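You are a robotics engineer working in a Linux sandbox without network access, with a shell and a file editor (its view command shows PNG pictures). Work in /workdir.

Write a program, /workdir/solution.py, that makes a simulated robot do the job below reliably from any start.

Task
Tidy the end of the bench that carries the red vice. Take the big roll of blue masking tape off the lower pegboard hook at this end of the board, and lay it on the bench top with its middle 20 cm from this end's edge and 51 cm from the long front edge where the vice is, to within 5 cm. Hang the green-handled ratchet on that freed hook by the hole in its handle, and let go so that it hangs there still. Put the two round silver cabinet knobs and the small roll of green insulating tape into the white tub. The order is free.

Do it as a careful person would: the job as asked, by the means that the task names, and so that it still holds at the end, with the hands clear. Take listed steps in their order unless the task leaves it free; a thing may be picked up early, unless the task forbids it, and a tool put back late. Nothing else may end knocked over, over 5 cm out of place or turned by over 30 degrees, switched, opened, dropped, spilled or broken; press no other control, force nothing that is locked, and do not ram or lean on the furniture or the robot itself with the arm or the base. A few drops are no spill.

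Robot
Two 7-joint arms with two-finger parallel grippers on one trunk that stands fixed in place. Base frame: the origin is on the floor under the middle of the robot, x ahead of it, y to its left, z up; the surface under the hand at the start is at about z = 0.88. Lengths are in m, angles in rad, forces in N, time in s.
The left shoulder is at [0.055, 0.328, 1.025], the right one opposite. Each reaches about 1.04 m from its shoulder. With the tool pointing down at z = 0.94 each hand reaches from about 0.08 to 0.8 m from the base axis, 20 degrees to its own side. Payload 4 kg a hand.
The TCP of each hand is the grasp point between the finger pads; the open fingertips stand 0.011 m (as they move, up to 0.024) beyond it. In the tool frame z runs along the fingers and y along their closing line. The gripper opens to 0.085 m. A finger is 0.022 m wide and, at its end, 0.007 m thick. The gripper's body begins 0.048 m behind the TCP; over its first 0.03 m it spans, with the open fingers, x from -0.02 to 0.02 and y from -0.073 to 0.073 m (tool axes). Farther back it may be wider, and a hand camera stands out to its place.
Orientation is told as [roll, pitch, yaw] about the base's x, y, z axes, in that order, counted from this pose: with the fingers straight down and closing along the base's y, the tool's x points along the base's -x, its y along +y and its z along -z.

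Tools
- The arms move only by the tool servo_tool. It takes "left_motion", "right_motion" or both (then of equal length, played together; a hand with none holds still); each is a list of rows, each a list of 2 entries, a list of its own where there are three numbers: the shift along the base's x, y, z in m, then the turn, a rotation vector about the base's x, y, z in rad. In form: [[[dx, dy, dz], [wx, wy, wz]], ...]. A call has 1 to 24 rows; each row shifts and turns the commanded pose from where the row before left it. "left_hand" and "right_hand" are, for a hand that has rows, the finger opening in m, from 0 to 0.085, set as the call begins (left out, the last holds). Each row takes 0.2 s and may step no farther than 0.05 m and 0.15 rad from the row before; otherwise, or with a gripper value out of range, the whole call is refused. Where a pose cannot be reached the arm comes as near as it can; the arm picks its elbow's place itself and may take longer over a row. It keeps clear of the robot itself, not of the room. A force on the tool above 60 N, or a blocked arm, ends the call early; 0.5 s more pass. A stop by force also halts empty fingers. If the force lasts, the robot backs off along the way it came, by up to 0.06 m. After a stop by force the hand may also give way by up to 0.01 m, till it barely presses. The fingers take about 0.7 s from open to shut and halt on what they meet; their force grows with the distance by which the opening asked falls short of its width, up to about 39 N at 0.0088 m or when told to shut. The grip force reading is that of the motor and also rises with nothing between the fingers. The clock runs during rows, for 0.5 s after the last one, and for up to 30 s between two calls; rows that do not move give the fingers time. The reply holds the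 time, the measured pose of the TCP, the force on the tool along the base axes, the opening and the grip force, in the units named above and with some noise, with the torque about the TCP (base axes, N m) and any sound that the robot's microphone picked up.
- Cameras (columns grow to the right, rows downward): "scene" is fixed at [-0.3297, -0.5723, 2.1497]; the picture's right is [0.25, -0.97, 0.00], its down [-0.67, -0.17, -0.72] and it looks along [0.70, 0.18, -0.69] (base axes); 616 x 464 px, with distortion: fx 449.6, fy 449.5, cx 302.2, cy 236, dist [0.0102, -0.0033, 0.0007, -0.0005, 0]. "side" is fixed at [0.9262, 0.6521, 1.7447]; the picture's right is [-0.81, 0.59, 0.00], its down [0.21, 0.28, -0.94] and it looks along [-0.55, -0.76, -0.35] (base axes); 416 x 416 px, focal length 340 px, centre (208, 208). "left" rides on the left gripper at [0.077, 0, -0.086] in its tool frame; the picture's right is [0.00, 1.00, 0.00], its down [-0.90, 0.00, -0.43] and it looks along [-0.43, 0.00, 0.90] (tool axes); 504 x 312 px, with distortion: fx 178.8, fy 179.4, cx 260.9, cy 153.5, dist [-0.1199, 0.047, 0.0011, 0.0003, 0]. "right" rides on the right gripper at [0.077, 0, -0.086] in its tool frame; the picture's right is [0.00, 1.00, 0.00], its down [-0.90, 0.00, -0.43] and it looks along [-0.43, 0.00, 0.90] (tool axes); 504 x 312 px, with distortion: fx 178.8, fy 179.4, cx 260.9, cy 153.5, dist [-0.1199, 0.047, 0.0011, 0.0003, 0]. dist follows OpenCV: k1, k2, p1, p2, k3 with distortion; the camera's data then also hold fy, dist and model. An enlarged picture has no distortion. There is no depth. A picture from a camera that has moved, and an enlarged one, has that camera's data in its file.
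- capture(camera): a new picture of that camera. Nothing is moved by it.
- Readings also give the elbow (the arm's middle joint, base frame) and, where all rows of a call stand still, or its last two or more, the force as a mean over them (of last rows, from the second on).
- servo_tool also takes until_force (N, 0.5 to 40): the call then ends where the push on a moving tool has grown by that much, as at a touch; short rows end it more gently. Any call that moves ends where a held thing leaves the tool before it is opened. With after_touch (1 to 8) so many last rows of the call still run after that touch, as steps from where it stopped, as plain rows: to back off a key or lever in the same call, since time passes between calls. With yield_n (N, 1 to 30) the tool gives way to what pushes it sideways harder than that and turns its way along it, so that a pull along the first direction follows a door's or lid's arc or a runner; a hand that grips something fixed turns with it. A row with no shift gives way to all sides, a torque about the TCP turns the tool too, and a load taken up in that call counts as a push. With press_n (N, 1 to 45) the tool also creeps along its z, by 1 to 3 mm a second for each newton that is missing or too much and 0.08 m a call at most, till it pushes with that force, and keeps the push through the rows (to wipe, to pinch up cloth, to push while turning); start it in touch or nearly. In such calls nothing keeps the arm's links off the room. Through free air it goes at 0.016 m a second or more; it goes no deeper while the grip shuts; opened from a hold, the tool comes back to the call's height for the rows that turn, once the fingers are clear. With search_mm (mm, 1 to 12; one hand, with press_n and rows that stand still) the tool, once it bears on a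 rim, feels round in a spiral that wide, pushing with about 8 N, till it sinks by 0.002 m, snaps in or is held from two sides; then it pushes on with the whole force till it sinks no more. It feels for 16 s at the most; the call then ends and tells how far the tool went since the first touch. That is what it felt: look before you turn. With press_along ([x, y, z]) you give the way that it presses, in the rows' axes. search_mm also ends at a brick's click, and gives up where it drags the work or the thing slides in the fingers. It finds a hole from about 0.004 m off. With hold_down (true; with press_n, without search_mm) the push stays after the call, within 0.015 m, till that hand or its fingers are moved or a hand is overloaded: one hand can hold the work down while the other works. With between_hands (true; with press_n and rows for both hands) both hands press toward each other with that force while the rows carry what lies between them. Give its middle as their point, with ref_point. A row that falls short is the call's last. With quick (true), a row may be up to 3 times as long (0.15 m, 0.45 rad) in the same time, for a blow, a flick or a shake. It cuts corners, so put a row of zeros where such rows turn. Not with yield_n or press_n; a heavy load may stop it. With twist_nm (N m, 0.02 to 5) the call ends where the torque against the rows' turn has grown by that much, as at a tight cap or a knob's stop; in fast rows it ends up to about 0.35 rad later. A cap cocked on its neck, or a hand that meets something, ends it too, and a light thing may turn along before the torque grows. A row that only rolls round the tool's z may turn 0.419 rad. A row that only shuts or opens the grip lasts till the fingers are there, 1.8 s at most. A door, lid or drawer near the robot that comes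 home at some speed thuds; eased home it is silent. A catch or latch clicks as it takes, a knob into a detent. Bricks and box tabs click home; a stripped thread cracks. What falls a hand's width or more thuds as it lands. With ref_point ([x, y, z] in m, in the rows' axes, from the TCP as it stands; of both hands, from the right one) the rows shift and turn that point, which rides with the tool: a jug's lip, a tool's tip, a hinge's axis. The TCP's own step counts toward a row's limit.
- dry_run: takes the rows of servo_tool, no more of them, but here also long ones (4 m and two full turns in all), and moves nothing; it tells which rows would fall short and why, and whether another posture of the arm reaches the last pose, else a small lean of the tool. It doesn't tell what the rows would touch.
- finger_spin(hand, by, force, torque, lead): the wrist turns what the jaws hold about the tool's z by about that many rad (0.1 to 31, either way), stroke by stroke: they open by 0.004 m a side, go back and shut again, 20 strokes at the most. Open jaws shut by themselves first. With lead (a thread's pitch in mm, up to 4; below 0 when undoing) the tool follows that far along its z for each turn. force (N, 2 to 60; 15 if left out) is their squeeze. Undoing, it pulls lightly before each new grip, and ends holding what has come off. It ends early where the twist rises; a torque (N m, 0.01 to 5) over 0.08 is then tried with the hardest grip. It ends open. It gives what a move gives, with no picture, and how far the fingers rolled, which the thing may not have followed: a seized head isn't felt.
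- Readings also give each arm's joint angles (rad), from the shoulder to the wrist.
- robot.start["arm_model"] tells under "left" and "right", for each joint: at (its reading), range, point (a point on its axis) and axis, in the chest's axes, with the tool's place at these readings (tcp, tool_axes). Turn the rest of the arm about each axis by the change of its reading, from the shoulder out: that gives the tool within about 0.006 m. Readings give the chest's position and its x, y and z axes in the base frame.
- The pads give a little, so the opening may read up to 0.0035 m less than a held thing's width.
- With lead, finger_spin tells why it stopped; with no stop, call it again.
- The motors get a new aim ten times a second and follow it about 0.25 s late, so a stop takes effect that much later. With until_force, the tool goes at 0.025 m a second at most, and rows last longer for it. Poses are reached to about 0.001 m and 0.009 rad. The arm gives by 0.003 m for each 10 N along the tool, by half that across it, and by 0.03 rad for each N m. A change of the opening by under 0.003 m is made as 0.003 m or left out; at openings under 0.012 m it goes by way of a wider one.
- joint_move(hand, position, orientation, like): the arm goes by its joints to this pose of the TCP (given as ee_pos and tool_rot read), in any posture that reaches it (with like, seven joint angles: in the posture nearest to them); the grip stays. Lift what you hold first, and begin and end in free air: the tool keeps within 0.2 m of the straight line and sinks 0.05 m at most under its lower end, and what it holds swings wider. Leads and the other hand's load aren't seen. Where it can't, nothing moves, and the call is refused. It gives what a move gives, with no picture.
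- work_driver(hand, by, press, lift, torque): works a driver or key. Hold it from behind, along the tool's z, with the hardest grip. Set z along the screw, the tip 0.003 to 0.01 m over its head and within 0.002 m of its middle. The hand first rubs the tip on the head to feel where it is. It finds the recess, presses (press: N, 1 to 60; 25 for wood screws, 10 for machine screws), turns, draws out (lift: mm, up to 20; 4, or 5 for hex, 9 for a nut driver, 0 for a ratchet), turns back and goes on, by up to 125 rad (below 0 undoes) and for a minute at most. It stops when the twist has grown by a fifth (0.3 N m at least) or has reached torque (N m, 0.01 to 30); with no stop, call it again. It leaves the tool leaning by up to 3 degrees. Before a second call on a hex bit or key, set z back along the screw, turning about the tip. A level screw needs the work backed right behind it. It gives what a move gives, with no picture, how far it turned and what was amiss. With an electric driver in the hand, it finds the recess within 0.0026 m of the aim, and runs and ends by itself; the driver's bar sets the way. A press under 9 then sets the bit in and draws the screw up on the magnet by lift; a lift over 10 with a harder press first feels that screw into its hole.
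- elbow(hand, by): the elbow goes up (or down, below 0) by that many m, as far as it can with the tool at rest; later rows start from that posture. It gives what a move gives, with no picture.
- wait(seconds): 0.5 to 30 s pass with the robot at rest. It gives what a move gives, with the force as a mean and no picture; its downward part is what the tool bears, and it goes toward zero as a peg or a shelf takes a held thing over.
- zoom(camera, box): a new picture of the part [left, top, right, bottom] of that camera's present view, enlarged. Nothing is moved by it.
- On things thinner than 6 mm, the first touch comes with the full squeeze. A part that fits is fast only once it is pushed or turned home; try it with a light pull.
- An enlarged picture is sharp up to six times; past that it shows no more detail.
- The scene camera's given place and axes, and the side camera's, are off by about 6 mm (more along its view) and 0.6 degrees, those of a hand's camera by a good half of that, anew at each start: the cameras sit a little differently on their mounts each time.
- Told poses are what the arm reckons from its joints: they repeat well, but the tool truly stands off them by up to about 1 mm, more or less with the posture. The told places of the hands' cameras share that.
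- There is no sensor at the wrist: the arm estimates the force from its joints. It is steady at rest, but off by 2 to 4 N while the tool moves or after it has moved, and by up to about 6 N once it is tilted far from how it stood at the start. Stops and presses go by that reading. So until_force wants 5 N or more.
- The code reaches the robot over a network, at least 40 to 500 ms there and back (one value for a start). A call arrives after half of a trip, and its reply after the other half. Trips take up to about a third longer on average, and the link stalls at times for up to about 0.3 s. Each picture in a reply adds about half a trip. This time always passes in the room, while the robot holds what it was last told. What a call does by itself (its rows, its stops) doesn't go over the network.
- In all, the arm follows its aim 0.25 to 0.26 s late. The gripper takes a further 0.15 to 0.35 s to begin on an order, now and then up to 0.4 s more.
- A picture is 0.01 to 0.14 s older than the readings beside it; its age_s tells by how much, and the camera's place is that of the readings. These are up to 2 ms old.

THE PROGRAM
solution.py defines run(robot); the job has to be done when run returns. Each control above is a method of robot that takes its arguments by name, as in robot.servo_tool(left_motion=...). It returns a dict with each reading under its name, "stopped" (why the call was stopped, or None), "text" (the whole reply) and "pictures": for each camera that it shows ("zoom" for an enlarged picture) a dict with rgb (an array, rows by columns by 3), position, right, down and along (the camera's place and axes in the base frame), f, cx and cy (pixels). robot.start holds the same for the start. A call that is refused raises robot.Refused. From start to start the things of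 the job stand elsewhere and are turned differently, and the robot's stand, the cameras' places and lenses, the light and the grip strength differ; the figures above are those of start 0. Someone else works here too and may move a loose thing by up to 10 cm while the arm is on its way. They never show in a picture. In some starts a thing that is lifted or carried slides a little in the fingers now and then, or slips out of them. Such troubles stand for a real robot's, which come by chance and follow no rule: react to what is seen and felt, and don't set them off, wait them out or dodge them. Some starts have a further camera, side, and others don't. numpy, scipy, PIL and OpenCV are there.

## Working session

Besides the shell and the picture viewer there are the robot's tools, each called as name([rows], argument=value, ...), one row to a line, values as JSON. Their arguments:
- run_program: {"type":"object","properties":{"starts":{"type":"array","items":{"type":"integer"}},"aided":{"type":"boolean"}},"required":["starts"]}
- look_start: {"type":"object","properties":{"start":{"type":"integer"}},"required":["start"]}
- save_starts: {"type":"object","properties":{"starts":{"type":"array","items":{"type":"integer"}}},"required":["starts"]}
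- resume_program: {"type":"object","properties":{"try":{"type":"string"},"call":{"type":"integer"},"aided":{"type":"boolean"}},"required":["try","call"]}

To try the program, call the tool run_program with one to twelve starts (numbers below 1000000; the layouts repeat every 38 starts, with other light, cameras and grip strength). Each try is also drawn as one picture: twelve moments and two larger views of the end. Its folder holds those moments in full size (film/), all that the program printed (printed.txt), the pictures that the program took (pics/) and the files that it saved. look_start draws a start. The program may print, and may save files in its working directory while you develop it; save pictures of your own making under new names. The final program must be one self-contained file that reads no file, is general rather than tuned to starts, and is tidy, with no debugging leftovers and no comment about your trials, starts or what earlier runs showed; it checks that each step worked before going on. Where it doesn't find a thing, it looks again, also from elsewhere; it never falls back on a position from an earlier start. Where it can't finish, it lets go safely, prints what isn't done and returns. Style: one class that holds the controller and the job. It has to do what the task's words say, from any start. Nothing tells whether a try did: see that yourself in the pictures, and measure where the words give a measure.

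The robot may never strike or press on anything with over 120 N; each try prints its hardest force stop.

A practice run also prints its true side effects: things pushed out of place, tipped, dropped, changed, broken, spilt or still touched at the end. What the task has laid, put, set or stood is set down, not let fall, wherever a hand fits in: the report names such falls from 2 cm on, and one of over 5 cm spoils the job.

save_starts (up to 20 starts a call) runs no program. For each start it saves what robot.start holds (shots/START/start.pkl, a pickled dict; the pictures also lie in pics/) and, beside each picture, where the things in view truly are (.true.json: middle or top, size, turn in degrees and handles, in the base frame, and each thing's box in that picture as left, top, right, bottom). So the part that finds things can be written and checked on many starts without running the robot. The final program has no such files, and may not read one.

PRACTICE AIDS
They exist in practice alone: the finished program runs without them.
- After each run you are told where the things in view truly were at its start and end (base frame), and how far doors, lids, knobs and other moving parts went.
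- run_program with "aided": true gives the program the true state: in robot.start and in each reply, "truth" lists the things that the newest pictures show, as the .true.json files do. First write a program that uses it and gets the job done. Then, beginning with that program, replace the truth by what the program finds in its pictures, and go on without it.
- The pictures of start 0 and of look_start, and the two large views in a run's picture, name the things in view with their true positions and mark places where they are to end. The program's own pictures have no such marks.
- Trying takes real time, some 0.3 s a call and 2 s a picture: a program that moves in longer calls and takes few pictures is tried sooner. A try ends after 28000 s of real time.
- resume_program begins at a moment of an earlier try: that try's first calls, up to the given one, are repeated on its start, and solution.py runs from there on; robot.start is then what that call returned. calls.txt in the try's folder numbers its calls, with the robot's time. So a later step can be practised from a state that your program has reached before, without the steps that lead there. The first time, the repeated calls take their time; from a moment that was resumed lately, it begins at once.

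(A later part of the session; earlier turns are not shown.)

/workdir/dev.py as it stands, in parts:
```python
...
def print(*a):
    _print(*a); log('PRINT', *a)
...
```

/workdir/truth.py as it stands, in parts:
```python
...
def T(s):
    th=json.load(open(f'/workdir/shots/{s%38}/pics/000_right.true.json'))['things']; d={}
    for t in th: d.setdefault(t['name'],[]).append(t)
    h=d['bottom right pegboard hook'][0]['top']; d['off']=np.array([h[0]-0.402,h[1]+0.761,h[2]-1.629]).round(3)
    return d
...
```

```bash
cd /workdir
cat truth.py off1.py off2.py | head -120; grep -n "TRACE\|CAUGHT\|HANG\| mv" runs/026_start0/log.txt | tail -32 | cut -c1-200
python3 - <<'E'
from truth import T
import numpy as np
for s in range(38):
    t=T(s); print(s,t if s==0 else '')
    break
E
```

```text
import json,numpy as np
def T(s):
    th=json.load(open(f'/workdir/shots/{s%38}/pics/000_right.true.json'))['things']; d={}
    for t in th: d.setdefault(t['name'],[]).append(t)
    h=d['bottom right pegboard hook'][0]['top']; d['off']=np.array([h[0]-0.402,h[1]+0.761,h[2]-1.629]).round(3)
    return d
if __name__=='__main__':
  for s in range(38):
    d=T(s); f=lambda t:'(%.3f %.3f)'%tuple(t['centre'][:2])
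    print(s,d['off'],'K',*[f(t) for t in d['cabinet knob']],'G',f(d['insulating tape'][0]),'T',f(d['weighing tub'][0]),int(d['weighing tub'][0]['yaw']),'R',f(d['ratchet'][0]),int(d['ratchet'][0]['yaw']),(np.array(d['masking tape'][0]['centre'])-d['off']).round(3))
  for n in ['ratchet','cabinet knob','insulating tape','weighing tub','masking tape']: print(n,{tuple(t['size']) for s in range(38) for t in T(s)[n]},{t['tilt'] for s in range(38) for t in T(s)[n]})
import sys,time,pickle,glob
from main import *
from truth import T
from vis import datasets
NAME={'tape':'insulating tape','knob':'cabinet knob','tub':'weighing tub','ratchet':'ratchet'}
class R: pass
def job(s):
    r=R(); r.start=pickle.load(open(f'shots/{s}/start.pkl','rb')); return BenchJob(r)
def err(t,kind,P):
    e=min((np.r_[P[:2,3]-x['centre'][:2],(np.degrees(np.arctan2(P[1,0],P[0,0]))-x['yaw']+90)%180-90] for x in t[NAME[kind]]),key=lambda e:norm(e[:2]))
    return '%.1f'%(norm(e[:2])*1000)+('/%.0f'%e[2] if kind in SYMMETRY else '')
if __name__=='__main__':
  for s,d in datasets():
    t0=time.time(); j=job(s); t=T(s); V=[j.view_of(p,[]) for p in d['survey']]
    j.calibrate(V); j.corner=j.find_corner(V); txt='%d corner %s'%(s,((j.corner-[.2,-.11,.88]-t['off'])[:2]*1000).round(0))
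    ref=j.refine; log=[]
    def refine(v,k,g,span=0.012):
        r=ref(v,k,g,span); log.append((k,r)); return r
    j.refine=refine; th=j.find_things(V)
    for k in NAME: txt+=' '+k+' '+' '.join('%.2f(%s)'%(sc,err(t,k,P))+('*' if any(P is q for _,q in th) else '') for sc,P in sorted([r for kk,r in log if kk==k],key=lambda r:-r[0])[:3])
    print(txt,'%.0fs'%(time.time()-t0))
from off1 import *
def world(s):
    j=job(s%38); t=T(s); j.corner=np.array([.2,-.11,.88])+t['off']
    j.things=[(k,pose((*x['centre'][:2],BENCH),np.radians(x['yaw'])*UP*(k in SYMMETRY))) for k in NAME for x in t[NAME[k]]]
    return j
def mingap(j,tool,pts,obs,out):
    g=np.min([j.gaps((pose(out*b)@tool)[None],pts,obs)[0] for b in np.linspace(0,1,21)],0); return '%.0f#%d%s'%(g.min()*1000,g.argmin(),'v'*int(out[2]>0.0999))
if __name__=='__main__':
  for s in map(int,sys.argv[1:]) if sys.argv[1:] else range(38):
    j=world(s); t0=time.time(); txt=str(s)
    for kind in ('tape','knob','knob'):
        place=j.places(kind)[0]
        try: hold,st,out=j.plan_move(kind,place,j.destinations(kind))
        except RuntimeError as e: txt+=' | '+str(e); j.things=[x for x in j.things if x[1] is not place]; continue
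        g1=mingap(j,st@hold,j.body(OPENINGS[kind][0]),j.obstacles(place),out)
        j.things=[x for x in j.things if x[1] is not place]
        _,dst,out=j.plan_put(kind,hold,j.destinations(kind)); g2=mingap(j,dst@hold,j.body(OPENINGS[kind][3],(kind,hold)),j.obstacles(),out)
        spot=inv(j.places('tub')[0])@dst; j.in_tub.append((kind,spot))
        txt+=' | l%d h%d>%d g %s %s (%d %d)'%(np.degrees(tool_angles(st@hold)[1]),np.degrees(tool_angles(st@hold)[0]),np.degrees(tool_angles(dst@hold)[0]),g1,g2,*(spot[:2,3]*1000).round())
    print(txt,'%.0fs'%(time.time()-t0),flush=True)
3:  mv t=301.8 (0.4523 -0.5549 1.5672) hlb [-90.0, 85.0, 0.0] err [-0.7  0.3  0.8] w 0.0163 F [1.9, 1.9, 1.3] q [0.3, 0.3, 0.3, 0.7, 1.5, 1.7, -1.0] el 1.42  
4:  mv t=303.9 (0.3525 -0.5554 1.5667) hlb [-90.0, 85.0, 0.0] err [-0.5 -0.2  0.3] w 0.0163 F [1.9, 3.7, 0.4] q [0.5, 0.1, 0.2, 1.0, 1.6, 1.8, -1.1] el 1.44  
5:  mv t=305.6 (0.4025 -0.5549 1.5763) hlb [-90.0, 85.0, 0.0] err [-0.5  0.3 -0.1] w 0.0163 F [2.0, 4.2, 0.4] q [0.4, 0.2, 0.3, 0.8, 1.5, 1.8, -1.0] el 1.44  
6:TRACE prong view 2 1.67 (0.4038 -0.7247 1.6469) shift [ 0.8  1.3 -0.1]
7:  mv t=307.8 (0.3930 -0.5678 1.6256) hlb [-90.0, 85.0, 0.0] err [ 0.4  0.5 -0.1] w 0.0163 F [3.8, 2.1, -1.4] q [0.3, 0.3, 0.3, 0.5, 1.5, 1.7, -0.8] el 1.43  
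8:TRACE cap view 3 2.55 (0.3926 -0.6733 1.6710) shift [-0.2  0.8  0.3]
9:  mv t=309.9 (0.3926 -0.6094 1.6207) hlb [-90.0, 85.0, 0.0] err [ 0. -0. -0.] w 0.0163 F [3.1, 3.3, -0.7] q [0.2, 0.2, 0.3, 0.6, 1.4, 1.6, -0.8] el 1.43  
10:TRACE cap view 4 2.46 (0.3932 -0.7151 1.6647) shift [ 0.4  0.2 -0.5]
11:  mv t=311.8 (0.3919 -0.6120 1.6157) hlb [-90.0, 85.0, 0.0] err [-0.8  0.2  0.3] w 0.0163 F [1.9, 1.8, 0.3] q [0.2, 0.2, 0.3, 0.6, 1.4, 1.6, -0.8] el 1.43  
12:  mv t=312.6 (0.3940 -0.6116 1.6149) hlb [-90.0, 85.0, 0.0] err [ 0.5  0.7 -0.1] w 0.0163 F [1.8, 1.8, 1.6] q [0.2, 0.2, 0.3, 0.6, 1.4, 1.6, -0.8] el 1.43  
13:  mv t=314.1 (0.3934 -0.6165 1.6049) hlb [-90.0, 85.0, 0.0] err [-0.1  0.3 -0.1] w 0.0163 F [1.1, 0.0, 1.0] q [0.2, 0.2, 0.3, 0.7, 1.4, 1.6, -0.9] el 1.44  
14:TRACE cap view 5 2.35 (0.3929 -0.7216 1.6495) shift [-0.2  0.4  0.2]
15:  mv t=316.4 (0.3929 -0.6200 1.5971) hlb [-90.0, 86.0, 1.0] err [-0.6  0.4  0.9] w 0.0163 F [1.1, 2.1, 1.8] q [0.3, 0.2, 0.3, 0.8, 1.5, 1.6, -1.0] el 1.44  
16:  mv t=317.7 (0.3938 -0.6204 1.5960) hlb [-90.0, 87.0, 0.0] err [ 0.2 -7.7  4.5] w 0.0163 F [1.2, -0.6, 1.5] q [0.3, 0.2, 0.3, 0.8, 1.5, 1.6, -1.0] el 1.44 stopped in row 3 (right hand): the force 
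17:  mv t=318.7 (0.3927 -0.6200 1.5971) hlb [-90.0, 86.0, -0.0] err [-0.8  0.4  0.9] w 0.0163 F [1.0, 0.1, 1.9] q [0.3, 0.2, 0.3, 0.8, 1.5, 1.6, -1.0] el 1.44  
18:CAUGHT True
19:  mv t=320.6 (0.3925 -0.6293 1.5812) hlb [-90.0, 94.0, -0.0] err [-1.  -1.9  1.3] w 0.0163 F [2.3, -2.1, 5.1] q [0.3, 0.1, 0.3, 1.1, 1.6, 1.5, -1.2] el 1.44  
20:  mv t=322.3 (0.3923 -0.6284 1.5812) hlb [-90.0, 94.0, -0.0] err [-1.2 -1.   1.3] w 0.0355 F [3.3, 2.5, 2.2] q [0.3, 0.1, 0.3, 1.1, 1.6, 1.5, -1.2] el 1.44  
21:  mv t=324.4 (0.3933 -0.5361 1.5863) hlb [-90.0, 94.0, -0.0] err [-0.4  0.7  0.4] w 0.0355 F [2.0, 2.2, 3.3] q [0.4, 0.1, 0.2, 1.0, 1.7, 1.8, -1.1] el 1.44  
22:HANG view 6 score 1.05 (0.3926 -0.6734 1.5700) yaw 90.0
23:HANG view 7 score 1.05 (0.3936 -0.6734 1.5700) yaw 91.0
0 {'masking tape': [{'name': 'masking tape', 'centre': [0.402, -0.794, 1.591], 'size': [0.112, 0.112, 0.025], 'yaw': -11.0, 'tilt': 93, 'foot_top_z': [1.522, 1.66]}], 'ratchet': [{'name': 'ratchet', 'centre': [0.469, -0.521, 0.896], 'size': [0.199, 0.034, 0.032], 'yaw': 169.0, 'tilt': 0, 'foot_top_z': [0.88, 0.912], 'handles': [[0.521, -0.531, 0.892]], 'box': [164, 113, 184, 197]}], 'bottom right pegboard hook': [{'name': 'bottom right pegboard hook', 'top': [0.402, -0.761, 1.629], 'size': [0.006, 0.042], 'yaw': 180.0}], 'insulating tape': [{'name': 'insulating tape', 'centre': [0.371, -0.331, 0.889], 'size': [0.062, 0.062, 0.019], 'yaw': -139.0, 'tilt': 0, 'foot_top_z': [0.88, 0.899], 'box': [247, 95, 282, 131]}], 'weighing tub inside': [{'name': 'weighing tub inside', 'top': [0.5, -0.383, 0.883], 'size': [0.118, 0.098], 'yaw': -84.0}], 'cabinet knob': [{'name': 'cabinet knob', 'centre': [0.448, -0.197, 0.892], 'size': [0.032, 0.031, 0.025], 'yaw': 44.0, 'tilt': 0, 'foot_top_z': [0.88, 0.905], 'box': [321,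 144, 337, 159]}, {'name': 'cabinet knob', 'centre': [0.223, -0.349, 0.892], 'size': [0.032, 0.031, 0.025], 'yaw': 155.0, 'tilt': 0, 'foot_top_z': [0.88, 0.905], 'box': [244, 10, 264, 33]}], 'weighing tub': [{'name': 'weighing tub', 'centre': [0.5, -0.383, 0.905], 'size': [0.13, 0.11, 0.05], 'yaw': -84.0, 'tilt': 0, 'foot_top_z': [0.88, 0.93], 'box': [196, 145, 275, 208]}], 'vice jaw': [{'name': 'vice jaw', 'centre': [0.34, -0.097, 0.958], 'moves': 'slides', 'axis': [0.0, -1.0, 0.0], 'now': 0.0, 'shut_open': [0.0, 0.064], 'box': [418, 46, 594, 156]}], 'vice screw handle': [{'name': 'vice screw handle', 'centre': [0.316, -0.007, 0.93], 'handles': [[0.27, 0.02, 0.93]], 'moves': 'turns', 'axis': [0.0, -1.0, 0.0], 'pivot': [0.34, -0.03, 0.93], 'now': 0.0, 'shut_open': [0.0, 3840.0], 'box': [473, 33, 563, 63]}], 'bench grinder wheels': [{'name': 'bench grinder wheels', 'centre': [0.77, -0.43, 1.005], 'moves': 'turns', 'axis': [-1.0, 0.0, 0.0], 'pivot': [0.77, -0.43, 1.005], 'now': 0.0, 'shut_open': [0.0, 180.0], 'box': [200, 236, 250, 277]}], 'off': array([0., 0., 0.])}
```

```bash
cd /workdir && python3 truth.py | head -38 | cut -c1-130; cp main.py main_v1.py; cat runs/024_start0/log.txt | grep -v " mv " | cut -c1-220
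```

```text
0 [0. 0. 0.] K (0.448 -0.197) (0.223 -0.349) G (0.371 -0.331) T (0.500 -0.383) -84 R (0.469 -0.521) 169 [ 0.402 -0.794  1.591]
1 [0. 0. 0.] K (0.345 -0.330) (0.451 -0.172) G (0.438 -0.289) T (0.643 -0.212) -114 R (0.396 -0.448) 44 [ 0.402 -0.794  1.591]
2 [0. 0. 0.] K (0.406 -0.387) (0.278 -0.393) G (0.498 -0.139) T (0.461 -0.271) 89 R (0.490 -0.507) 170 [ 0.402 -0.794  1.591]
3 [ 0.05 -0.05  0.  ] K (0.487 -0.228) (0.296 -0.624) G (0.605 -0.369) T (0.675 -0.234) -179 R (0.569 -0.563) 174 [ 0.402 -0.794  
4 [0. 0. 0.] K (0.231 -0.399) (0.225 -0.304) G (0.599 -0.154) T (0.753 -0.268) 97 R (0.439 -0.361) -135 [ 0.402 -0.794  1.591]
5 [0. 0. 0.] K (0.431 -0.173) (0.254 -0.299) G (0.610 -0.148) T (0.510 -0.286) -106 R (0.545 -0.515) 28 [ 0.402 -0.794  1.591]
6 [0. 0. 0.] K (0.530 -0.507) (0.293 -0.478) G (0.548 -0.348) T (0.689 -0.245) -40 R (0.381 -0.482) 102 [ 0.402 -0.794  1.591]
7 [0. 0. 0.] K (0.364 -0.557) (0.383 -0.405) G (0.616 -0.202) T (0.477 -0.194) -93 R (0.583 -0.575) 91 [ 0.402 -0.794  1.591]
8 [-0.05 -0.05  0.  ] K (0.506 -0.585) (0.211 -0.270) G (0.469 -0.221) T (0.417 -0.366) -124 R (0.319 -0.575) 7 [ 0.402 -0.794  1.
9 [0. 0. 0.] K (0.532 -0.597) (0.451 -0.286) G (0.559 -0.175) T (0.484 -0.407) -68 R (0.390 -0.548) 0 [ 0.402 -0.794  1.591]
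10 [-0.05 -0.05  0.  ] K (0.533 -0.540) (0.309 -0.374) G (0.497 -0.278) T (0.410 -0.437) 94 R (0.279 -0.569) -12 [ 0.402 -0.794  1
11 [0. 0. 0.] K (0.234 -0.591) (0.272 -0.312) G (0.433 -0.383) T (0.632 -0.284) -125 R (0.517 -0.468) 0 [ 0.402 -0.794  1.591]
12 [-0.05 -0.05  0.  ] K (0.421 -0.249) (0.204 -0.578) G (0.538 -0.254) T (0.416 -0.380) 0 R (0.406 -0.553) 149 [ 0.402 -0.794  1.
13 [0. 0. 0.] K (0.571 -0.319) (0.335 -0.570) G (0.296 -0.399) T (0.510 -0.427) 0 R (0.528 -0.601) 107 [ 0.402 -0.794  1.591]
14 [0. 0. 0.] K (0.555 -0.537) (0.308 -0.408) G (0.438 -0.230) T (0.483 -0.384) -105 R (0.385 -0.551) 172 [ 0.402 -0.794  1.591]
15 [ 0.15 -0.05  0.  ] K (0.366 -0.213) (0.665 -0.463) G (0.793 -0.218) T (0.651 -0.223) -17 R (0.457 -0.502) -26 [ 0.402 -0.794  
16 [ 0.   -0.05  0.  ] K (0.350 -0.407) (0.220 -0.347) G (0.453 -0.414) T (0.634 -0.311) 26 R (0.481 -0.571) -1 [ 0.402 -0.794  1.
17 [-0.05 -0.05  0.  ] K (0.209 -0.506) (0.213 -0.420) G (0.601 -0.215) T (0.501 -0.614) 82 R (0.472 -0.416) 13 [ 0.402 -0.794  1.
18 [0. 0. 0.] K (0.232 -0.349) (0.259 -0.414) G (0.594 -0.147) T (0.645 -0.297) -97 R (0.460 -0.499) 20 [ 0.402 -0.794  1.591]
19 [0. 0. 0.] K (0.376 -0.297) (0.292 -0.616) G (0.487 -0.197) T (0.534 -0.345) -81 R (0.378 -0.502) -171 [ 0.402 -0.794  1.591]
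20 [ 0.   -0.05  0.  ] K (0.559 -0.569) (0.222 -0.601) G (0.436 -0.295) T (0.584 -0.373) 12 R (0.306 -0.481) 28 [ 0.402 -0.794  1.
21 [0. 0. 0.] K (0.250 -0.402) (0.234 -0.581) G (0.494 -0.165) T (0.480 -0.358) -27 R (0.462 -0.505) 22 [ 0.402 -0.794  1.591]
22 [ 0.   -0.05  0.  ] K (0.549 -0.580) (0.228 -0.251) G (0.504 -0.290) T (0.640 -0.321) 9 R (0.433 -0.550) -131 [ 0.402 -0.794  1
23 [0. 0. 0.] K (0.283 -0.572) (0.238 -0.500) G (0.444 -0.198) T (0.467 -0.343) 83 R (0.381 -0.490) 18 [ 0.402 -0.794  1.591]
24 [-0.05 -0.05  0.  ] K (0.371 -0.347) (0.279 -0.551) G (0.386 -0.202) T (0.580 -0.364) 12 R (0.470 -0.573) -25 [ 0.402 -0.794  1
25 [ 0.   -0.05  0.  ] K (0.245 -0.307) (0.236 -0.436) G (0.695 -0.274) T (0.541 -0.331) -72 R (0.414 -0.575) 10 [ 0.402 -0.794  1
26 [0. 0. 0.] K (0.405 -0.422) (0.424 -0.254) G (0.685 -0.329) T (0.571 -0.234) -80 R (0.417 -0.534) 163 [ 0.402 -0.794  1.591]
27 [0. 0. 0.] K (0.443 -0.558) (0.244 -0.262) G (0.557 -0.223) T (0.435 -0.369) 98 R (0.306 -0.508) -16 [ 0.402 -0.794  1.591]
28 [0. 0. 0.] K (0.511 -0.545) (0.420 -0.463) G (0.558 -0.161) T (0.529 -0.307) 108 R (0.370 -0.518) 0 [ 0.402 -0.794  1.591]
29 [0. 0. 0.] K (0.230 -0.417) (0.368 -0.534) G (0.656 -0.224) T (0.523 -0.305) -16 R (0.380 -0.457) 0 [ 0.402 -0.794  1.591]
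30 [0. 0. 0.] K (0.558 -0.407) (0.261 -0.260) G (0.519 -0.224) T (0.680 -0.271) -25 R (0.359 -0.478) 40 [ 0.402 -0.794  1.591]
31 [ 0.   -0.05  0.  ] K (0.251 -0.311) (0.438 -0.549) G (0.537 -0.219) T (0.532 -0.355) -20 R (0.548 -0.624) 61 [ 0.402 -0.794  1
32 [0. 0. 0.] K (0.272 -0.492) (0.421 -0.314) G (0.699 -0.142) T (0.604 -0.298) 122 R (0.523 -0.574) 103 [ 0.402 -0.794  1.591]
33 [ 0.   -0.05  0.  ] K (0.315 -0.475) (0.319 -0.359) G (0.500 -0.212) T (0.465 -0.395) -36 R (0.467 -0.600) 14 [ 0.402 -0.794  1
34 [0. 0. 0.] K (0.264 -0.325) (0.261 -0.403) G (0.459 -0.240) T (0.490 -0.499) -112 R (0.301 -0.548) 7 [ 0.402 -0.794  1.591]
35 [ 0.05 -0.05  0.  ] K (0.517 -0.222) (0.356 -0.484) G (0.634 -0.211) T (0.576 -0.365) -157 R (0.484 -0.590) -22 [ 0.402 -0.794 
36 [0. 0. 0.] K (0.295 -0.539) (0.287 -0.481) G (0.232 -0.165) T (0.427 -0.369) 109 R (0.443 -0.544) 178 [ 0.402 -0.794  1.591]
37 [0. 0. 0.] K (0.248 -0.280) (0.504 -0.478) G (0.549 -0.146) T (0.494 -0.350) -73 R (0.349 -0.564) 1 [ 0.402 -0.794  1.591]
SURVEY corner (0.2010 -0.1110 0.8800) tub(0.5009 -0.3823 0.8800) yaw 95.8 ratchet(0.4707 -0.5200 0.8800) yaw 169.8 tape(0.3720 -0.3300 0.8800) yaw 0.0 knob(0.4490 -0.1970 0.8800) yaw 0.0 knob(0.2240 -0.3490 0.8800) yaw 0
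STEP stow tape t 32.5
STEP pick tape t 32.5
SPOT tape view 10 score 0.95 (0.3710 -0.3310 0.8800) yaw -90.0 shift [-1. -1.]
PRINT Trouble with the green tape in the tub: the fingers touched something on their way to the tape.
SURVEY corner (0.2010 -0.1110 0.8800) tub(0.5009 -0.3823 0.8800) yaw 95.8 ratchet(0.4707 -0.5200 0.8800) yaw 169.8 tape(0.3200 -0.3610 0.8800) yaw 0.0 knob(0.4490 -0.1970 0.8800) yaw 0.0 knob(0.2240 -0.3480 0.8800) yaw 0
STEP stow tape t 101.1
STEP pick tape t 101.1
SPOT tape view 21 score 0.96 (0.3195 -0.3601 0.8800) yaw -60.0 shift [-0.5  0.9]
STEP put  t 137.6
SPOT tub view 22 score 1.11 (0.4999 -0.3824 0.8800) yaw 95.8 shift [-1.  -0.1]
SPOT tape view 23 score 0.94 (0.5034 -0.3569 0.8830) yaw 5.8 shift [-2.  -0.2]
STEP stow knob t 151.3
STEP pick knob t 151.3
SPOT knob view 24 score 0.92 (0.4478 -0.1963 0.8800) yaw 15.0 shift [-1.2  0.7]
STEP put  t 167.0
SPOT tub view 25 score 1.17 (0.5011 -0.3843 0.8800) yaw 95.8 shift [ 0.2 -2. ]
SPOT knob view 26 score 0.64 (0.4953 -0.4261 0.8830) yaw -84.2 shift [0. 0.]
STEP stow knob t 181.2
STEP pick knob t 181.2
SPOT knob view 27 score 0.81 (0.2230 -0.3490 0.8800) yaw -90.0 shift [-1. -1.]
STEP put  t 198.4
SPOT tub view 28 score 0.68 (0.5013 -0.3862 0.8800) yaw 95.8 shift [ 0.4 -4. ]
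SPOT knob view 29 score 0.69 (0.5352 -0.4130 0.8830) yaw -24.2 shift [0. 0.]
STEP shift ratchet t 211.9
STEP pick ratchet t 211.9
SPOT ratchet view 30 score 1.05 (0.4686 -0.5206 0.8800) yaw 169.1 shift [-2.1 -0.6]
STEP put  t 225.9
SPOT ratchet view 31 score 1.11 (0.5060 -0.6220 0.8800) yaw 90.0 shift [ 0. -1.]
STEP unhook_roll  t 244.9
ROLL (0.2020 -0.6940 0.7100)
STEP shift roll t 267.5
STEP put  t 267.5
SPOT roll view 35 score 0.83 (0.3980 -0.6200 0.8800) yaw 0.0 shift [-3.  1.]
STEP hang_ratchet  t 280.9
STEP pick ratchet t 285.1
SPOT ratchet view 36 score 0.99 (0.5060 -0.6220 0.8800) yaw 90.0 shift [0. 0.]
```

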